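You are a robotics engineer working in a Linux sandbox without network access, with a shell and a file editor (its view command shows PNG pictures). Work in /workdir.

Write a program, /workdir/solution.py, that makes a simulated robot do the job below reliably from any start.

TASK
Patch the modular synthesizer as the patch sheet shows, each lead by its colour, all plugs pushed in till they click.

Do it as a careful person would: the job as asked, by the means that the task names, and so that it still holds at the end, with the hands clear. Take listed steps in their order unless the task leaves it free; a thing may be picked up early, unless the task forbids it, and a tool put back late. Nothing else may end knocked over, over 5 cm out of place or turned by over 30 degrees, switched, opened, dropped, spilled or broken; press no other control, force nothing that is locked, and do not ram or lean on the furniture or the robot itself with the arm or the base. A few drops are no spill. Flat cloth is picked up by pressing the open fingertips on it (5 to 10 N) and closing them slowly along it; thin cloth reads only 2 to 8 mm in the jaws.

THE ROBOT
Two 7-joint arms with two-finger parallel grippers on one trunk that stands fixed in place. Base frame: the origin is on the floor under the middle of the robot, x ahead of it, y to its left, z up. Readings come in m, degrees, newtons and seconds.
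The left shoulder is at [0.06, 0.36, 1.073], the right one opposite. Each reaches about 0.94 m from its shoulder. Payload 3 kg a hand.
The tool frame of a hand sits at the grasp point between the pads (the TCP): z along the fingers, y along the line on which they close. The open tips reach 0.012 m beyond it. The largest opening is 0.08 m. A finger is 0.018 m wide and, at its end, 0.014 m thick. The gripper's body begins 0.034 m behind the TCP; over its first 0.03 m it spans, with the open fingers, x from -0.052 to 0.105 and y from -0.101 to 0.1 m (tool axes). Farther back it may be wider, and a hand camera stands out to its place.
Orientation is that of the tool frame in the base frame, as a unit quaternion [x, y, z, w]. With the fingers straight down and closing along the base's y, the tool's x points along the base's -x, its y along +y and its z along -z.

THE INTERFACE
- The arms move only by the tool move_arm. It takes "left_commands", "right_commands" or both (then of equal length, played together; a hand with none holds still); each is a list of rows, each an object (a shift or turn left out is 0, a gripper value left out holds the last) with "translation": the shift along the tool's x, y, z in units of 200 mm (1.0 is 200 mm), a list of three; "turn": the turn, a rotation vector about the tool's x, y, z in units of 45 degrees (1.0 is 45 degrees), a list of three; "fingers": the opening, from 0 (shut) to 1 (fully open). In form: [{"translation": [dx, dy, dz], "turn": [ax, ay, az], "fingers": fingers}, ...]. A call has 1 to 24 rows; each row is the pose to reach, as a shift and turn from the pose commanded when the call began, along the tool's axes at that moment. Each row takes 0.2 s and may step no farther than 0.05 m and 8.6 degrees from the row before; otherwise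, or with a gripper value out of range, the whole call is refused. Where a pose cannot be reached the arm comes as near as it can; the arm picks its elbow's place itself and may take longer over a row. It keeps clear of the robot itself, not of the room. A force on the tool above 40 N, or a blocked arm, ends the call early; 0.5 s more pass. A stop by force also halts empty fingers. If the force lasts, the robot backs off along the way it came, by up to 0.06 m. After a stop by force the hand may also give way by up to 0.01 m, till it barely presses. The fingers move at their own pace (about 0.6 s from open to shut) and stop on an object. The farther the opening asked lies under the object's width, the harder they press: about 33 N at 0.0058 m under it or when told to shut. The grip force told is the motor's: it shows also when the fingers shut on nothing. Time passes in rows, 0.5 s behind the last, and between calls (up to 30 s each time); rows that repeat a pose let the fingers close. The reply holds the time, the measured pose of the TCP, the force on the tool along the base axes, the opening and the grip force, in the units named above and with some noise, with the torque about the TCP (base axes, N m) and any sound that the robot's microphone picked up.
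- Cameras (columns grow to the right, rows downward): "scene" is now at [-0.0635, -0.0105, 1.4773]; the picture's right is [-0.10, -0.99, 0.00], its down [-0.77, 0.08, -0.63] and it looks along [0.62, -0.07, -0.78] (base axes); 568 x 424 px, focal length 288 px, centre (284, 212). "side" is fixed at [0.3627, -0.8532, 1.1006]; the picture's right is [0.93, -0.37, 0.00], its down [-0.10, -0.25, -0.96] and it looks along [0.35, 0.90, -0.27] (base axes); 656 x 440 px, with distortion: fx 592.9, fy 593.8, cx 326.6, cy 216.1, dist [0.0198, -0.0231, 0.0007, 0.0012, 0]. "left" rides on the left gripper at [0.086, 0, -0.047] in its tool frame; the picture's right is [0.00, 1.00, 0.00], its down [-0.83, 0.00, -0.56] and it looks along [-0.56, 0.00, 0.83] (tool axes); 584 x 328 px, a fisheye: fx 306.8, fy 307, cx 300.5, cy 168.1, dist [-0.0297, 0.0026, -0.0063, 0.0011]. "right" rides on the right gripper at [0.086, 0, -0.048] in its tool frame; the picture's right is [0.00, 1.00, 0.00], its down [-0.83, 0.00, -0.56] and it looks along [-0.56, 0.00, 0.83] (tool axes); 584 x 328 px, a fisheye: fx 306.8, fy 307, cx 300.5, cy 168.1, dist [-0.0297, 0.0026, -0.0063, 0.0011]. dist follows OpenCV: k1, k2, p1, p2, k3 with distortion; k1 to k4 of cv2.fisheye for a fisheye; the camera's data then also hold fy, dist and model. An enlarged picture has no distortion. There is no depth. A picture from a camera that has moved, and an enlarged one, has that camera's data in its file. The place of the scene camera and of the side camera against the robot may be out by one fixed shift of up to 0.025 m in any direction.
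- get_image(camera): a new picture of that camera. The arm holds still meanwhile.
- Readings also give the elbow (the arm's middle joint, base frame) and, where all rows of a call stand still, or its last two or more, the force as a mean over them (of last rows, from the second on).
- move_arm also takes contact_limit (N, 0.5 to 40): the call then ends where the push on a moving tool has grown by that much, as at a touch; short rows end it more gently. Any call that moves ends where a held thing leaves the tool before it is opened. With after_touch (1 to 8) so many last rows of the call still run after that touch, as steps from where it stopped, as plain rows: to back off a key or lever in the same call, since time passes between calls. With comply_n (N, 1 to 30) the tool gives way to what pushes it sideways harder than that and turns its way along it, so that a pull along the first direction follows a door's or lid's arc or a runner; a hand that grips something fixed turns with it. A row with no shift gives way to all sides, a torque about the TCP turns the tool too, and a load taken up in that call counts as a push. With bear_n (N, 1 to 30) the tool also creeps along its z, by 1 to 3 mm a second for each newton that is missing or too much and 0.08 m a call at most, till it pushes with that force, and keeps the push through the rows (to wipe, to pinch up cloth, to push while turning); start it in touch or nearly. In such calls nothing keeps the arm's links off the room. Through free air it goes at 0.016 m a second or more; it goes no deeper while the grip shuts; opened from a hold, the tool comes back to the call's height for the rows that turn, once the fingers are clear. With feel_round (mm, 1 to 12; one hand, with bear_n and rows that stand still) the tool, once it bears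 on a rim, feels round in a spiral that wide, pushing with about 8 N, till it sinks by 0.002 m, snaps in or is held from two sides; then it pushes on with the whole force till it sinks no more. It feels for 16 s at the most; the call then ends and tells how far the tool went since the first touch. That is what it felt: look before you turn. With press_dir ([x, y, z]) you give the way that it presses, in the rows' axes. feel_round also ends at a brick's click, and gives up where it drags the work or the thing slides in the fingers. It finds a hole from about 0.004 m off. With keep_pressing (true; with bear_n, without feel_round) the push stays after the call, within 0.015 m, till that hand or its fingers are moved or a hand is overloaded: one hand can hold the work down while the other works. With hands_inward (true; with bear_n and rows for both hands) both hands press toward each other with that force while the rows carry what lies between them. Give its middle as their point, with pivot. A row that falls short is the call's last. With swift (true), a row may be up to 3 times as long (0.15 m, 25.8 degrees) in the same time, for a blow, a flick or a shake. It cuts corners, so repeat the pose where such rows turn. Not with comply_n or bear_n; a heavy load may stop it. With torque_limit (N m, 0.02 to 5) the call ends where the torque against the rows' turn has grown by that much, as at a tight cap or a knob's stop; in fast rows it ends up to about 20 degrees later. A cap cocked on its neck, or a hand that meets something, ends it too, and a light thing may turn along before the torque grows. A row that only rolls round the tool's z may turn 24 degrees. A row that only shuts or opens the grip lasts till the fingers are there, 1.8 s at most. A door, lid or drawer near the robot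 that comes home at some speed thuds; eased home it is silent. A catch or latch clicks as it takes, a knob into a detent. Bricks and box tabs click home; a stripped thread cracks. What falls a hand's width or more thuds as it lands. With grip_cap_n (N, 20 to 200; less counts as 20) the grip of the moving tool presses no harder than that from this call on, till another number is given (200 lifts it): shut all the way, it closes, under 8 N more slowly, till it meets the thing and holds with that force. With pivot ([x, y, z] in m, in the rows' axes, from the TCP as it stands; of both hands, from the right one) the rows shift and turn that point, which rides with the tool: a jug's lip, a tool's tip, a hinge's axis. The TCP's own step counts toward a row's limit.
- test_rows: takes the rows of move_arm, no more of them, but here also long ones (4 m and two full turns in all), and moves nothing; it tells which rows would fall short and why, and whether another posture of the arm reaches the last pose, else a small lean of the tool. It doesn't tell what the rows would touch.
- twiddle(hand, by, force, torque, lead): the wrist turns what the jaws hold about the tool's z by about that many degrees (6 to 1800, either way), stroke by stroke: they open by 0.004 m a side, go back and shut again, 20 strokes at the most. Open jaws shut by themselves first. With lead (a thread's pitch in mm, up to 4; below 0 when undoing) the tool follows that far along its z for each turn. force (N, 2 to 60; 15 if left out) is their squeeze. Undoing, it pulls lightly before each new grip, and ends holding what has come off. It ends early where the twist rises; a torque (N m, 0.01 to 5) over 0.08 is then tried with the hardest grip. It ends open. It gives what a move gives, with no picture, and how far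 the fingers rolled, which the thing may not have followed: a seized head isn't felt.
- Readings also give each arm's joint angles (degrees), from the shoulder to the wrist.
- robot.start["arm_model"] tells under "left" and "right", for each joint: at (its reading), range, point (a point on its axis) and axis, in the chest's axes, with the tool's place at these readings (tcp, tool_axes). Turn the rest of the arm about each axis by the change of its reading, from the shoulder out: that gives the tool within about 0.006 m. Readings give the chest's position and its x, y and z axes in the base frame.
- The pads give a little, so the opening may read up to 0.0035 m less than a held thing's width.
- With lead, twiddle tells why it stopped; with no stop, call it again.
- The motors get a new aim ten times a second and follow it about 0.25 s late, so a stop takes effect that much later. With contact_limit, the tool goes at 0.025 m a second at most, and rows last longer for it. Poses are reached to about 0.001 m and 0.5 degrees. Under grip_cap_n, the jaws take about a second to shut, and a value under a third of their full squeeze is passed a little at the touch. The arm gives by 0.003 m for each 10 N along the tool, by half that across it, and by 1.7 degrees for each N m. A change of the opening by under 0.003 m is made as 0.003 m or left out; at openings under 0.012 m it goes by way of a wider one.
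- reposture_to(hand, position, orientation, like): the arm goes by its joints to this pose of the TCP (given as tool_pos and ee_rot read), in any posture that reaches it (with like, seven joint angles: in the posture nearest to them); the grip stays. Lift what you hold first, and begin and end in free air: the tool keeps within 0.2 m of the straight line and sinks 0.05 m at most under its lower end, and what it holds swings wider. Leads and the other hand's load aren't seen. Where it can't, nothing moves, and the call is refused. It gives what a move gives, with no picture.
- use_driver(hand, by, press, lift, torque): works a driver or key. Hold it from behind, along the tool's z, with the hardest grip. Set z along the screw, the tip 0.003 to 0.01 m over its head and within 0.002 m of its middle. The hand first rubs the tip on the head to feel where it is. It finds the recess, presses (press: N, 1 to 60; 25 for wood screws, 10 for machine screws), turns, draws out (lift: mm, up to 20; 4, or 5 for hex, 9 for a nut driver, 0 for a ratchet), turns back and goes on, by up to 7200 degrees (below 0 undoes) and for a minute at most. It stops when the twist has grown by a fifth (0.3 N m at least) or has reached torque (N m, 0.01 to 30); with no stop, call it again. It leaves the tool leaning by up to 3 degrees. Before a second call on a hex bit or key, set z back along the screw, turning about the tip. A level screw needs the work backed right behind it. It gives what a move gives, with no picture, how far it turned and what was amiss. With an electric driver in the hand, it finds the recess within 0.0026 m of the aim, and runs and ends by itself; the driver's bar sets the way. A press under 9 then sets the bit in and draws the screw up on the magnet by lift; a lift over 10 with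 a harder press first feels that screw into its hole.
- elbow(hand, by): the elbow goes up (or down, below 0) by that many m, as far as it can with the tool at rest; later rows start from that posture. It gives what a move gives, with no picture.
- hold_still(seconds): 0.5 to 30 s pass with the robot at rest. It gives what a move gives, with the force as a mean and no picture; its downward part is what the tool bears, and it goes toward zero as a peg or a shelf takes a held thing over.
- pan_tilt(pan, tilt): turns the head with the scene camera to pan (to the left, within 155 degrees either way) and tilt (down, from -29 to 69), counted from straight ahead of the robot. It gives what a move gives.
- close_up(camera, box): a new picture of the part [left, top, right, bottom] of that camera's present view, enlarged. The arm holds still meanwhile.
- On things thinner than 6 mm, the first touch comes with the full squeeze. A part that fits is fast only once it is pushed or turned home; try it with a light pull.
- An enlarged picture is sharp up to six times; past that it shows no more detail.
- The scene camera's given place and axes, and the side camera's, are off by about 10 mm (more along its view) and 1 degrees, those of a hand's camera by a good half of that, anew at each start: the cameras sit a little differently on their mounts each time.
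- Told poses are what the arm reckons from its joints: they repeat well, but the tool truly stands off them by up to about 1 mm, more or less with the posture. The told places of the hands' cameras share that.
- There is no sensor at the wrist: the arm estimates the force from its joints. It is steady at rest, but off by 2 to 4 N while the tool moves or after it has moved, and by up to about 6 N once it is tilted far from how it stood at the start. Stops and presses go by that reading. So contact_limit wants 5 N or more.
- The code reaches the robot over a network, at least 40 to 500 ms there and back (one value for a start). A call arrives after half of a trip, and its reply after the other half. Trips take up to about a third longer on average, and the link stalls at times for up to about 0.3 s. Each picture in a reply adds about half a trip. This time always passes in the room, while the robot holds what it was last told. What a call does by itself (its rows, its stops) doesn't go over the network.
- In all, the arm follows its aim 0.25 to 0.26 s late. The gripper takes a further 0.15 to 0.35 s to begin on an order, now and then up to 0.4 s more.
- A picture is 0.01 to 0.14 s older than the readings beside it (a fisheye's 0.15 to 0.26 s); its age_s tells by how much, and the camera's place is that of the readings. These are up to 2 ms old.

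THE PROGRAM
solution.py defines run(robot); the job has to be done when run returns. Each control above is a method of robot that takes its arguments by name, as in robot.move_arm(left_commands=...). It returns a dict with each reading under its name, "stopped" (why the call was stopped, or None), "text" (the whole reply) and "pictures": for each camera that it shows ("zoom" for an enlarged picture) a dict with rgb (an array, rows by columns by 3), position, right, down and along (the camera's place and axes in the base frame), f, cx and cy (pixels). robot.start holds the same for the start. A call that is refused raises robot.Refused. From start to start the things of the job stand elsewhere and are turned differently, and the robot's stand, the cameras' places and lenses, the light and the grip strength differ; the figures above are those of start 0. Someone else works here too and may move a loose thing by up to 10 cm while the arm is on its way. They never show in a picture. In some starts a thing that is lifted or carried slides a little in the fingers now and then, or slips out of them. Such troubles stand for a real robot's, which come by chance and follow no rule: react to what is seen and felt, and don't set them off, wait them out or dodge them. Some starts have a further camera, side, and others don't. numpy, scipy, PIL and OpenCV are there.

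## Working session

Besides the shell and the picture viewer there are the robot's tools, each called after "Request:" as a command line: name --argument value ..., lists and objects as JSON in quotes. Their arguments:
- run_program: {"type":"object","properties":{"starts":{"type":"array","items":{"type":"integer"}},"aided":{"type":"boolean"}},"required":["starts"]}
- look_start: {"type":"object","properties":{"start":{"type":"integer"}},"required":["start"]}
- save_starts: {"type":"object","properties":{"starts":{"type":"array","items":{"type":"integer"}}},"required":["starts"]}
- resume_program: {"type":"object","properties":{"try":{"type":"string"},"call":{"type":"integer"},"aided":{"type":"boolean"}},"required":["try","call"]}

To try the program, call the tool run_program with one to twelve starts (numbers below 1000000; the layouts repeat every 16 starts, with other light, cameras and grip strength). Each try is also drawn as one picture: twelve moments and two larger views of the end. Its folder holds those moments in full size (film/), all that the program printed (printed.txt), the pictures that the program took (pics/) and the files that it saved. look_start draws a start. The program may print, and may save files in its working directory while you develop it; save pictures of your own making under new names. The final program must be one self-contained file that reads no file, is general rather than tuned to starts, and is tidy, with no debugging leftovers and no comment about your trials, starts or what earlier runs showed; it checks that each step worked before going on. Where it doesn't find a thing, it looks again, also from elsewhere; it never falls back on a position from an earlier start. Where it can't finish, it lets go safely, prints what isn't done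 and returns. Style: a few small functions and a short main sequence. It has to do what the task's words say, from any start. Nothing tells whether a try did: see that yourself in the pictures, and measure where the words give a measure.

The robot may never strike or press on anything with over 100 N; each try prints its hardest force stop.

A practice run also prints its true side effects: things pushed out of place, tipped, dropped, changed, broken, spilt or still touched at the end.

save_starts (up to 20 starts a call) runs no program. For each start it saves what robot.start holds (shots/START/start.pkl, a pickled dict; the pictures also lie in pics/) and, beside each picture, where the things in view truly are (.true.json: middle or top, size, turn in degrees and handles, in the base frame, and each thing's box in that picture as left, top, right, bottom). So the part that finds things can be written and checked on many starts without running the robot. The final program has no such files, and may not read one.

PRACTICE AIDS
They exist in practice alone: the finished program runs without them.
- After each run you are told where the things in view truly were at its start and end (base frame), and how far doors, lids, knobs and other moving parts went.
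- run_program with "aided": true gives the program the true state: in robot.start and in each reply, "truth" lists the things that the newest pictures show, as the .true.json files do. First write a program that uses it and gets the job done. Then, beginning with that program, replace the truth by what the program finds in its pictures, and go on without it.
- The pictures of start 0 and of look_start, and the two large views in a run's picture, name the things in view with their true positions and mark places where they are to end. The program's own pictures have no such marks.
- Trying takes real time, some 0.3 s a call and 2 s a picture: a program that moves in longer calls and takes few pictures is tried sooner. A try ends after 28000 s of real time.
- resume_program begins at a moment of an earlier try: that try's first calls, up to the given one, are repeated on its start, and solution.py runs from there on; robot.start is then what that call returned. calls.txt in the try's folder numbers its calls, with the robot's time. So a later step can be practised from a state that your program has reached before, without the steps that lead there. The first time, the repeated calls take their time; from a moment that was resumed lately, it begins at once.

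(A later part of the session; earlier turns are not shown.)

Request:
run_program --starts '[18,20,22,23,24,26,27,29,30,31]'

```text
start 18: the program ran to its end; ended at 1971 s after 1217 calls; force stops 0; side effects: none; picture: runs/019_start18/film.png
truly, at the start (base frame, m): yellow patch lead middle [0.634, 0.444, 0.743]; yellow plug middle [0.674, 0.356, 0.745], turned -95.0 degrees; yellow plug middle [0.631, 0.348, 0.745], turned -129.0 degrees; green patch lead middle [0.749, -0.243, 0.743]; green plug middle [0.739, -0.148, 0.745], turned 33.0 degrees; green plug middle [0.783, -0.154, 0.745], turned 133.0 degrees; red patch lead middle [0.757, 0.528, 0.743]; red plug middle [0.799, 0.442, 0.745], turned -128.0 degrees; red plug middle [0.756, 0.433, 0.745], turned -128.0 degrees; blue patch lead middle [0.667, 0.532, 0.743]; blue plug middle [0.691, 0.439, 0.745], turned -139.0 degrees; blue plug middle [0.646, 0.439, 0.746], turned 90.0 degrees; orange patch lead middle [0.678, -0.239, 0.743]; orange plug middle [0.632, -0.155, 0.745], turned 155.0 degrees; orange plug middle [0.674, -0.144, 0.745], turned 55.0 degrees; purple patch lead middle [0.629, 0.176, 0.743]
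truly, at the end (base frame, m): yellow patch lead middle [0.607, 0.236, 0.768]; yellow plug middle [0.672, 0.257, 0.807], turned -9.0 degrees; yellow plug middle [0.538, 0.209, 0.643], turned -26.0 degrees; green patch lead middle [0.693, 0.065, 0.819]; green plug middle [0.703, 0.044, 0.804], turned -19.0 degrees; green plug middle [0.664, 0.166, 0.804], turned -169.0 degrees; red patch lead middle [0.702, 0.174, 0.821]; red plug middle [0.711, 0.136, 0.804], turned 106.0 degrees; red plug middle [0.684, 0.222, 0.804], turned -11.0 degrees; blue patch lead middle [0.69, 0.218, 0.821]; blue plug middle [0.624, 0.291, 0.804], turned -5.0 degrees; blue plug middle [0.677, 0.125, 0.804], turned -157.0 degrees; orange patch lead middle [0.765, 0.051, 0.824]; orange plug middle [0.722, 0.102, 0.804], turned -157.0 degrees; orange plug middle [0.752, 0.01, 0.804], turned -14.0 degrees; purple patch lead middle [0.723, 0.018, 0.823]
seated 13

start 20: the program ran to its end; ended at 2166 s after 1247 calls; force stops 1, the hardest at 40 N; side effects: none; picture: runs/019_start20/film.png
truly, at the start (base frame, m): yellow patch lead middle [0.714, 0.35, 0.743]; yellow plug middle [0.719, 0.254, 0.745], turned -51.0 degrees; yellow plug middle [0.676, 0.262, 0.745], turned -151.0 degrees; green patch lead middle [0.569, -0.333, 0.744]; green plug middle [0.6, -0.242, 0.745], turned 4.0 degrees; green plug middle [0.637, -0.266, 0.745], turned 3.0 degrees; red patch lead middle [0.823, 0.315, 0.743]; red plug middle [0.849, 0.223, 0.745], turned -137.0 degrees; red plug middle [0.805, 0.221, 0.745], turned -137.0 degrees; blue patch lead middle [0.566, 0.244, 0.743]; blue plug middle [0.584, 0.15, 0.745], turned -142.0 degrees; blue plug middle [0.54,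 0.152, 0.745], turned -43.0 degrees; orange patch lead middle [0.595, -0.437, 0.743]; orange plug middle [0.584, -0.342, 0.745], turned 113.0 degrees; orange plug middle [0.628, -0.347, 0.745], turned 33.0 degrees; purple patch lead middle [0.638, -0.178, 0.743]
truly, at the end (base frame, m): yellow patch lead middle [0.826, 0.008, 0.82]; yellow plug middle [0.787, 0.064, 0.804], turned -23.0 degrees; yellow plug middle [0.785, -0.021, 0.804], turned 173.0 degrees; green patch lead middle [0.795, -0.076, 0.829]; green plug middle [0.746, -0.147, 0.804], turned 23.0 degrees; green plug middle [0.749, -0.02, 0.804], turned -10.0 degrees; red patch lead middle [0.749, 0.051, 0.801]; red plug middle [0.628, 0.002, 0.749], turned -103.0 degrees; red plug middle [0.787, 0.028, 0.804], turned 23.0 degrees; blue patch lead middle [0.763, 0.029, 0.871]; blue plug middle [0.753, 0.112, 0.804], turned 22.0 degrees; blue plug middle [0.748, -0.063, 0.804], turned -66.0 degrees; orange patch lead middle [0.822, -0.136, 0.821]; orange plug middle [0.783, -0.099, 0.804], turned -177.0 degrees; orange plug middle [0.781, -0.196, 0.804], turned 22.0 degrees; purple patch lead middle [0.811, -0.164, 0.82]
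seated 13

start 22: the program ran to its end; ended at 2248 s after 1300 calls; force stops 0; side effects: none; picture: runs/019_start22/film.png
truly, at the start (base frame, m): yellow patch lead middle [0.686, 0.357, 0.743]; yellow plug middle [0.734, 0.274, 0.745], turned -23.0 degrees; yellow plug middle [0.692, 0.261, 0.745], turned -123.0 degrees; green patch lead middle [0.738, -0.486, 0.756]; green plug middle [0.686, -0.406, 0.746], turned 27.0 degrees; green plug middle [0.735, -0.394, 0.747], turned 5.0 degrees; red patch lead middle [0.901, 0.316, 0.743]; red plug middle [0.885, 0.222, 0.745], turned -163.0 degrees; red plug middle [0.844, 0.239, 0.745], turned -163.0 degrees; blue patch lead middle [0.597, 0.282, 0.743]; blue plug middle [0.651, 0.202, 0.745], turned -119.0 degrees; blue plug middle [0.609, 0.187, 0.745], turned -19.0 degrees; orange patch lead middle [0.621, -0.338, 0.743]; orange plug middle [0.591, -0.247, 0.745], turned 50.0 degrees; orange plug middle [0.635, -0.243, 0.745], turned 45.0 degrees; purple patch lead middle [0.59, -0.177, 0.743]
truly, at the end (base frame, m): yellow patch lead middle [0.795, 0.017, 0.822]; yellow plug middle [0.778, -0.011, 0.804], turned 111.0 degrees; yellow plug middle [0.783, 0.073, 0.804], turned -28.0 degrees; green patch lead middle [0.776, -0.072, 0.828]; green plug middle [0.742, -0.009, 0.804], turned 110.0 degrees; green plug middle [0.735, -0.136, 0.804], turned -158.0 degrees; red patch lead middle [0.74, 0.014, 0.806]; red plug middle [0.61, 0.007, 0.751], turned 144.0 degrees; red plug middle [0.781, 0.037, 0.804], turned -30.0 degrees; blue patch lead middle [0.753, 0.04, 0.872]; blue plug middle [0.75, 0.123, 0.804], turned 21.0 degrees; blue plug middle [0.74, -0.052, 0.803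], turned -60.0 degrees; orange patch lead middle [0.761, -0.171, 0.836]; orange plug middle [0.768, -0.186, 0.804], turned -27.0 degrees; orange plug middle [0.774, -0.09, 0.804], turned 153.0 degrees; purple patch lead middle [0.78, -0.123, 0.823]
seated 13

start 23: the program ran to its end; ended at 1165 s after 700 calls; force stops 0; side effects: none; picture: runs/019_start23/film.png
truly, at the start (base frame, m): yellow patch lead middle [0.712, 0.421, 0.743]; yellow plug middle [0.711, 0.325, 0.745], turned -54.0 degrees; yellow plug middle [0.669, 0.335, 0.745], turned -154.0 degrees; green patch lead middle [0.637, -0.227, 0.743]; green plug middle [0.586, -0.143, 0.745], turned 140.0 degrees; green plug middle [0.63, -0.145, 0.745], turned 76.0 degrees; red patch lead middle [0.9, 0.435, 0.743]; red plug middle [0.899, 0.34, 0.745], turned -154.0 degrees; red plug middle [0.856, 0.35, 0.745], turned -153.0 degrees; blue patch lead middle [0.569, 0.292, 0.743]; blue plug middle [0.628, 0.217, 0.745], turned -115.0 degrees; blue plug middle [0.588, 0.198, 0.745], turned -15.0 degrees; orange patch lead middle [0.573, -0.317, 0.743]; orange plug middle [0.576, -0.221, 0.745], turned 125.0 degrees; orange plug middle [0.618, -0.233, 0.745], turned 3.0 degrees; purple patch lead middle [0.603, 0.001, 0.743]
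truly, at the end (base frame, m): yellow patch lead middle [0.726, 0.15, 0.823]; yellow plug middle [0.756, 0.088, 0.804], turned -170.0 degrees; yellow plug middle [0.745, 0.172, 0.804], turned 33.0 degrees; green patch lead middle [0.767, 0.046, 0.848]; green plug middle [0.737, -0.042, 0.804], turned 33.0 degrees; green plug middle [0.72, 0.084, 0.804], turned 30.0 degrees; red patch lead middle [0.77, 0.063, 0.821]; red plug middle [0.762, 0.046, 0.804], turned 9.0 degrees; red plug middle [0.75, 0.136, 0.804], turned -17.0 degrees; blue patch lead middle [0.751, 0.139, 0.848]; blue plug middle [0.726, 0.041, 0.804], turned 98.0 degrees; blue plug middle [0.703, 0.215, 0.804], turned -16.0 degrees; orange patch lead middle [0.812, -0.024, 0.82]; orange plug middle [0.766, 0.01, 0.804], turned -169.0 degrees; orange plug middle [0.779, -0.085, 0.804], turned 29.0 degrees; purple patch lead middle [0.803, -0.049, 0.818]
seated 14

start 24: the program ran to its end; ended at 3242 s after 1878 calls; force stops 1, the hardest at 40 N; side effects: none; picture: runs/019_start24/film.png
truly, at the start (base frame, m): yellow patch lead middle [0.706, 0.427, 0.744]; yellow plug middle [0.705, 0.332, 0.746], turned 56.0 degrees; yellow plug middle [0.662, 0.341, 0.745], turned -32.0 degrees; green patch lead middle [0.661, -0.267, 0.743]; green plug middle [0.674, -0.172, 0.745], turned 19.0 degrees; green plug middle [0.715, -0.188, 0.745], turned 118.0 degrees; red patch lead middle [0.777, 0.518, 0.743]; red plug middle [0.807, 0.427, 0.745], turned -136.0 degrees; red plug middle [0.763, 0.423, 0.745], turned -135.0 degrees; blue patch lead middle [0.715, 0.347, 0.743]; blue plug middle [0.702, 0.251, 0.745], turned -57.0 degrees; blue plug middle [0.662, 0.27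, 0.745], turned -60.0 degrees; orange patch lead middle [0.546, -0.239, 0.743]; orange plug middle [0.557, -0.143, 0.745], turned 120.0 degrees; orange plug middle [0.598, -0.158, 0.745], turned 20.0 degrees; purple patch lead middle [0.613, 0.071, 0.743]
truly, at the end (base frame, m): yellow patch lead middle [0.778, 0.214, 0.816]; yellow plug middle [0.798, 0.153, 0.804], turned 161.0 degrees; yellow plug middle [0.799, 0.237, 0.804], turned 25.0 degrees; green patch lead middle [0.809, 0.093, 0.84]; green plug middle [0.762, 0.154, 0.804], turned -177.0 degrees; green plug middle [0.762, 0.026, 0.804], turned 21.0 degrees; red patch lead middle [0.844, 0.149, 0.819]; red plug middle [0.798, 0.11, 0.804], turned 28.0 degrees; red plug middle [0.799, 0.201, 0.804], turned -25.0 degrees; blue patch lead middle [0.804, 0.201, 0.842]; blue plug middle [0.762, 0.111, 0.804], turned 88.0 degrees; blue plug middle [0.763, 0.286, 0.804], turned -23.0 degrees; orange patch lead middle [0.752, -0.08, 0.807]; orange plug middle [0.627, -0.056, 0.748], turned 0.0 degrees; orange plug middle [0.797, -0.022, 0.804], turned -29.0 degrees; purple patch lead middle [0.74, 0.048, 0.799]
seated 12

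start 26: the program ran to its end; ended at 1358 s after 766 calls; force stops 0; side effects: none; picture: runs/019_start26/film.png
truly, at the start (base frame, m): yellow patch lead middle [0.698, 0.441, 0.743]; yellow plug middle [0.732, 0.351, 0.745], turned -33.0 degrees; yellow plug middle [0.688, 0.345, 0.745], turned -133.0 degrees; green patch lead middle [0.663, -0.174, 0.743]; green plug middle [0.609, -0.093, 0.745], turned 56.0 degrees; green plug middle [0.651, -0.08, 0.745], turned 160.0 degrees; red patch lead middle [0.766, 0.469, 0.743]; red plug middle [0.821, 0.391, 0.745], turned -118.0 degrees; red plug middle [0.78, 0.374, 0.745], turned -118.0 degrees; blue patch lead middle [0.509, 0.408, 0.742]; blue plug middle [0.582, 0.348, 0.745], turned 27.0 degrees; blue plug middle [0.547, 0.321, 0.745], turned 27.0 degrees; orange patch lead middle [0.631, -0.295, 0.743]; orange plug middle [0.597, -0.205, 0.745], turned 148.0 degrees; orange plug middle [0.64, -0.199, 0.745], turned 48.0 degrees; purple patch lead middle [0.569, -0.01, 0.743]
truly, at the end (base frame, m): yellow patch lead middle [0.814, 0.161, 0.82]; yellow plug middle [0.77, 0.134, 0.804], turned 5.0 degrees; yellow plug middle [0.769, 0.218, 0.804], turned -20.0 degrees; green patch lead middle [0.725, 0.048, 0.811]; green plug middle [0.735, 0.007, 0.804], turned -27.0 degrees; green plug middle [0.734, 0.134, 0.804], turned 179.0 degrees; red patch lead middle [0.751, 0.157, 0.824]; red plug middle [0.77, 0.091, 0.804], turned -166.0 degrees; red plug middle [0.769, 0.182, 0.803], turned 27.0 degrees; blue patch lead middle [0.773, 0.177, 0.844]; blue plug middle [0.733, 0.266, 0.803], turned -24.0 degrees; blue plug middle [0.734, 0.091, 0.803], turned -177.0 degrees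; orange patch lead middle [0.811, 0.02, 0.821]; orange plug middle [0.77, 0.055, 0.803], turned -160.0 degrees; orange plug middle [0.771, -0.041, 0.804], turned 26.0 degrees; purple patch lead middle [0.798, -0.004, 0.821]
seated 14

start 27: the program ran to its end; ended at 1305 s after 680 calls; force stops 0; side effects: none; picture: runs/019_start27/film.png
truly, at the start (base frame, m): yellow patch lead middle [0.759, 0.367, 0.744]; yellow plug middle [0.724, 0.277, 0.745], turned -43.0 degrees; yellow plug middle [0.688, 0.304, 0.746], turned -37.0 degrees; green patch lead middle [0.74, -0.416, 0.756]; green plug middle [0.668, -0.356, 0.745], turned 45.0 degrees; green plug middle [0.706, -0.329, 0.747], turned 19.0 degrees; red patch lead middle [0.765, 0.366, 0.745]; red plug middle [0.836, 0.308, 0.745], turned -52.0 degrees; red plug middle [0.809, 0.278, 0.746], turned 124.0 degrees; blue patch lead middle [0.535, 0.268, 0.743]; blue plug middle [0.576, 0.181, 0.745], turned -128.0 degrees; blue plug middle [0.533, 0.172, 0.745], turned -28.0 degrees; orange patch lead middle [0.545, -0.251, 0.743]; orange plug middle [0.555, -0.156, 0.745], turned 121.0 degrees; orange plug middle [0.596, -0.17, 0.745], turned 113.0 degrees; purple patch lead middle [0.599, -0.106, 0.743]
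truly, at the end (base frame, m): yellow patch lead middle [0.796, 0.065, 0.821]; yellow plug middle [0.752, 0.038, 0.804], turned 4.0 degrees; yellow plug middle [0.75, 0.122, 0.804], turned -21.0 degrees; green patch lead middle [0.765, -0.025, 0.85]; green plug middle [0.717, 0.037, 0.804], turned 98.0 degrees; green plug middle [0.72, -0.09, 0.804], turned -154.0 degrees; red patch lead middle [0.795, 0.047, 0.843]; red plug middle [0.754, -0.005, 0.804], turned -179.0 degrees; red plug middle [0.751, 0.086, 0.804], turned -155.0 degrees; blue patch lead middle [0.753, 0.082, 0.848]; blue plug middle [0.713, 0.169, 0.804], turned -25.0 degrees; blue plug middle [0.718, -0.006, 0.803], turned -176.0 degrees; orange patch lead middle [0.758, -0.116, 0.826]; orange plug middle [0.758, -0.137, 0.804], turned -26.0 degrees; orange plug middle [0.755, -0.041, 0.804], turned 178.0 degrees; purple patch lead middle [0.783, -0.097, 0.819]
seated 14

start 29: the program ran to its end; ended at 2209 s after 1346 calls; force stops 0; side effects: none; picture: runs/019_start29/film.png
truly, at the start (base frame, m): yellow patch lead middle [0.715, 0.458, 0.743]; yellow plug middle [0.71, 0.363, 0.745], turned -56.0 degrees; yellow plug middle [0.668, 0.375, 0.745], turned -156.0 degrees; green patch lead middle [0.71, -0.336, 0.743]; green plug middle [0.679, -0.245, 0.745], turned 46.0 degrees; green plug middle [0.723, -0.24, 0.745], turned 146.0 degrees; red patch lead middle [0.866, 0.43, 0.743]; red plug middle [0.836, 0.339, 0.745], turned -171.0 degrees; red plug middle [0.799, 0.362, 0.745], turned -171.0 degrees; blue patch lead middle [0.642, 0.404, 0.743]; blue plug middle [0.637, 0.308, 0.745], turned -156.0 degrees; blue plug middle [0.595, 0.321, 0.745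], turned -56.0 degrees; orange patch lead middle [0.538, -0.304, 0.743]; orange plug middle [0.558, -0.21, 0.745], turned 115.0 degrees; orange plug middle [0.597, -0.229, 0.745], turned 15.0 degrees; purple patch lead middle [0.641, 0.058, 0.743]
truly, at the end (base frame, m): yellow patch lead middle [0.77, 0.185, 0.823]; yellow plug middle [0.783, 0.188, 0.804], turned 21.0 degrees; yellow plug middle [0.774, 0.105, 0.804], turned -26.0 degrees; green patch lead middle [0.724, 0.005, 0.816]; green plug middle [0.724, -0.017, 0.804], turned 19.0 degrees; green plug middle [0.61, 0.008, 0.748], turned 177.0 degrees; red patch lead middle [0.77, 0.142, 0.829]; red plug middle [0.769, 0.062, 0.804], turned -173.0 degrees; red plug middle [0.779, 0.153, 0.804], turned -35.0 degrees; blue patch lead middle [0.769, 0.159, 0.841]; blue plug middle [0.733, 0.066, 0.804], turned 173.0 degrees; blue plug middle [0.752, 0.24, 0.804], turned -31.0 degrees; orange patch lead middle [0.749, -0.046, 0.833]; orange plug middle [0.755, -0.069, 0.804], turned -30.0 degrees; orange plug middle [0.765, 0.027, 0.804], turned 171.0 degrees; purple patch lead middle [0.753, -0.015, 0.818]
seated 13

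start 30: the program crashed; ended at 960 s after 553 calls; force stops 1, the hardest at 40 N; side effects: syn orange lead b is still touched; picture: runs/019_start30/film.png
truly, at the start (base frame, m): yellow patch lead middle [0.596, 0.18, 0.744]; yellow plug middle [0.592, 0.084, 0.745], turned -165.0 degrees; yellow plug middle [0.55, 0.097, 0.745], turned -166.0 degrees; green patch lead middle [0.633, -0.364, 0.743]; green plug middle [0.606, -0.272, 0.745], turned 43.0 degrees; green plug middle [0.65, -0.269, 0.745], turned 143.0 degrees; red patch lead middle [0.781, 0.35, 0.743]; red plug middle [0.804, 0.257, 0.745], turned -139.0 degrees; red plug middle [0.76, 0.256, 0.745], turned -139.0 degrees; blue patch lead middle [0.599, 0.282, 0.743]; blue plug middle [0.638, 0.194, 0.745], turned -30.0 degrees; blue plug middle [0.594, 0.186, 0.745], turned -46.0 degrees; orange patch lead middle [0.582, -0.431, 0.743]; orange plug middle [0.548, -0.342, 0.745], turned 147.0 degrees; orange plug middle [0.592, -0.336, 0.745], turned 47.0 degrees; purple patch lead middle [0.614, -0.09, 0.743]
truly, at the end (base frame, m): yellow patch lead middle [0.824, 0.038, 0.84]; yellow plug middle [0.778, 0.079, 0.803], turned 21.0 degrees; yellow plug middle [0.776, -0.005, 0.804], turned -10.0 degrees; green patch lead middle [0.633, -0.364, 0.743]; green plug middle [0.606, -0.272, 0.745], turned 43.0 degrees; green plug middle [0.65, -0.269, 0.745], turned 143.0 degrees; red patch lead middle [0.743, 0.101, 0.811]; red plug middle [0.632, 0.069, 0.748], turned -153.0 degrees; red plug middle [0.777, 0.043, 0.804], turned 21.0 degrees; blue patch lead middle [0.599, 0.282, 0.743]; blue plug middle [0.638, 0.194, 0.745], turned -30.0 degrees; blue plug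 middle [0.594, 0.186, 0.745], turned -30.0 degrees; orange patch lead middle [0.587, -0.168, 0.937]; orange plug middle [0.572, -0.173, 0.772], turned 84.0 degrees; orange plug middle [0.582, -0.11, 1.073], turned 117.0 degrees; purple patch lead middle [0.614, -0.09, 0.743]
Traceback (most recent call last):
  File "solution.py", line 1153, in run
    patch_lead(bench, colour, robot.Refused)
    ~~~~~~~~~~^^^^^^^^^^^^^^^^^^^^^^^^^^^^^^
  File "solution.py", line 1133, in patch_lead
    plug_in(bench, colour, afresh)
    ~~~~~~~^^^^^^^^^^^^^^^^^^^^^^^
  File "solution.py", line 1124, in plug_in
    held, yaw = bring_first(bench, hand, colour, held, JACKS[name])
                ~~~~~~~~~~~^^^^^^^^^^^^^^^^^^^^^^^^^^^^^^^^^^^^^^^^
  File "solution.py", line 924, in bring_first
    held = regrip(bench, hand, colour, held, bench.panel([np.clip(jack[0], bench.ahead - 0.1, bench.ahead + 0.1), -0.19, 0.28]))
  File "solution.py", line 896, in regrip
    held = measure_held(hand, colour, held, helper)
  File "solution.py", line 744, in measure_held
    plug, quality = fit_held(views, colour, held, hand.width, pin_shows)
                    ~~~~~~~~^^^^^^^^^^^^^^^^^^^^^^^^^^^^^^^^^^^^^^^^^^^^
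  File "solution.py", line 731, in fit_held
    fits = [fit_plug(views, colour, held.nudged([0, 0, 0], [roll, 0, 0]), expected, shows) for roll in rolls]
            ~~~~~~~~^^^^^^^^^^^^^^^^^^^^^^^^^^^^^^^^^^^^^^^^^^^^^^^^^^^^^^^^^^^^^^^^^^^^^^
  File "solution.py", line 348, in fit_plug
    offsets, clear = find_edges(view, image, pixels, normals, parts < 2, max(2, reach * scale))
                     ~~~~~~~~~~^^^^^^^^^^^^^^^^^^^^^^^^^^^^^^^^^^^^^^^^^^^^^^^^^^^^^^^^^^^^^^^^
  File "solution.py", line 326, in find_edges
    rgb, inside = cv2.GaussianBlur(sample(view.rgb, lines), (13, 1), 3), sample(tints, lines)
                                   ~~~~~~^^^^^^^^^^^^^^^^^
  File "solution.py", line 132, in sample
    return cv2.remap(image, pixels.astype(np.float32), None, cv2.INTER_LINEAR)
           ~~~~~~~~~^^^^^^^^^^^^^^^^^^^^^^^^^^^^^^^^^^^^^^^^^^^^^^^^^^^^^^^^^^
cv2.error: OpenCV(4.12.0) /io/opencv/modules/imgproc/src/imgwarp.cpp:1703: error: (-215:Assertion failed) !_map1.empty() in function 'remap'

start 31: the program ran to its end; ended at 1221 s after 714 calls; force stops 0; side effects: none; picture: runs/019_start31/film.png
truly, at the start (base frame, m): yellow patch lead middle [0.736, 0.454, 0.743]; yellow plug middle [0.727, 0.358, 0.745], turned -59.0 degrees; yellow plug middle [0.686, 0.372, 0.745], turned -158.0 degrees; green patch lead middle [0.596, -0.222, 0.743]; green plug middle [0.593, -0.126, 0.745], turned 32.0 degrees; green plug middle [0.636, -0.135, 0.745], turned 129.0 degrees; red patch lead middle [0.842, 0.41, 0.743]; red plug middle [0.845, 0.315, 0.745], turned -151.0 degrees; red plug middle [0.802, 0.323, 0.745], turned -151.0 degrees; blue patch lead middle [0.644, 0.364, 0.743]; blue plug middle [0.669, 0.272, 0.745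], turned -138.0 degrees; blue plug middle [0.625, 0.271, 0.745], turned -39.0 degrees; orange patch lead middle [0.551, -0.324, 0.743]; orange plug middle [0.546, -0.228, 0.745], turned 29.0 degrees; orange plug middle [0.589, -0.237, 0.746], turned -100.0 degrees; purple patch lead middle [0.559, -0.053, 0.743]
truly, at the end (base frame, m): yellow patch lead middle [0.806, 0.125, 0.82]; yellow plug middle [0.761, 0.176, 0.804], turned -21.0 degrees; yellow plug middle [0.766, 0.092, 0.804], turned 174.0 degrees; green patch lead middle [0.757, 0.044, 0.832]; green plug middle [0.737, -0.037, 0.804], turned 28.0 degrees; green plug middle [0.73, 0.09, 0.804], turned -66.0 degrees; red patch lead middle [0.756, 0.122, 0.83]; red plug middle [0.768, 0.049, 0.804], turned -156.0 degrees; red plug middle [0.763, 0.14, 0.804], turned 26.0 degrees; blue patch lead middle [0.77, 0.137, 0.837]; blue plug middle [0.732, 0.047, 0.804], turned 41.0 degrees; blue plug middle [0.723, 0.222, 0.804], turned -24.0 degrees; orange patch lead middle [0.812, -0.02, 0.821]; orange plug middle [0.77, 0.013, 0.804], turned -171.0 degrees; orange plug middle [0.775, -0.083, 0.804], turned 29.0 degrees; purple patch lead middle [0.803, -0.049, 0.819]
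seated 14
```

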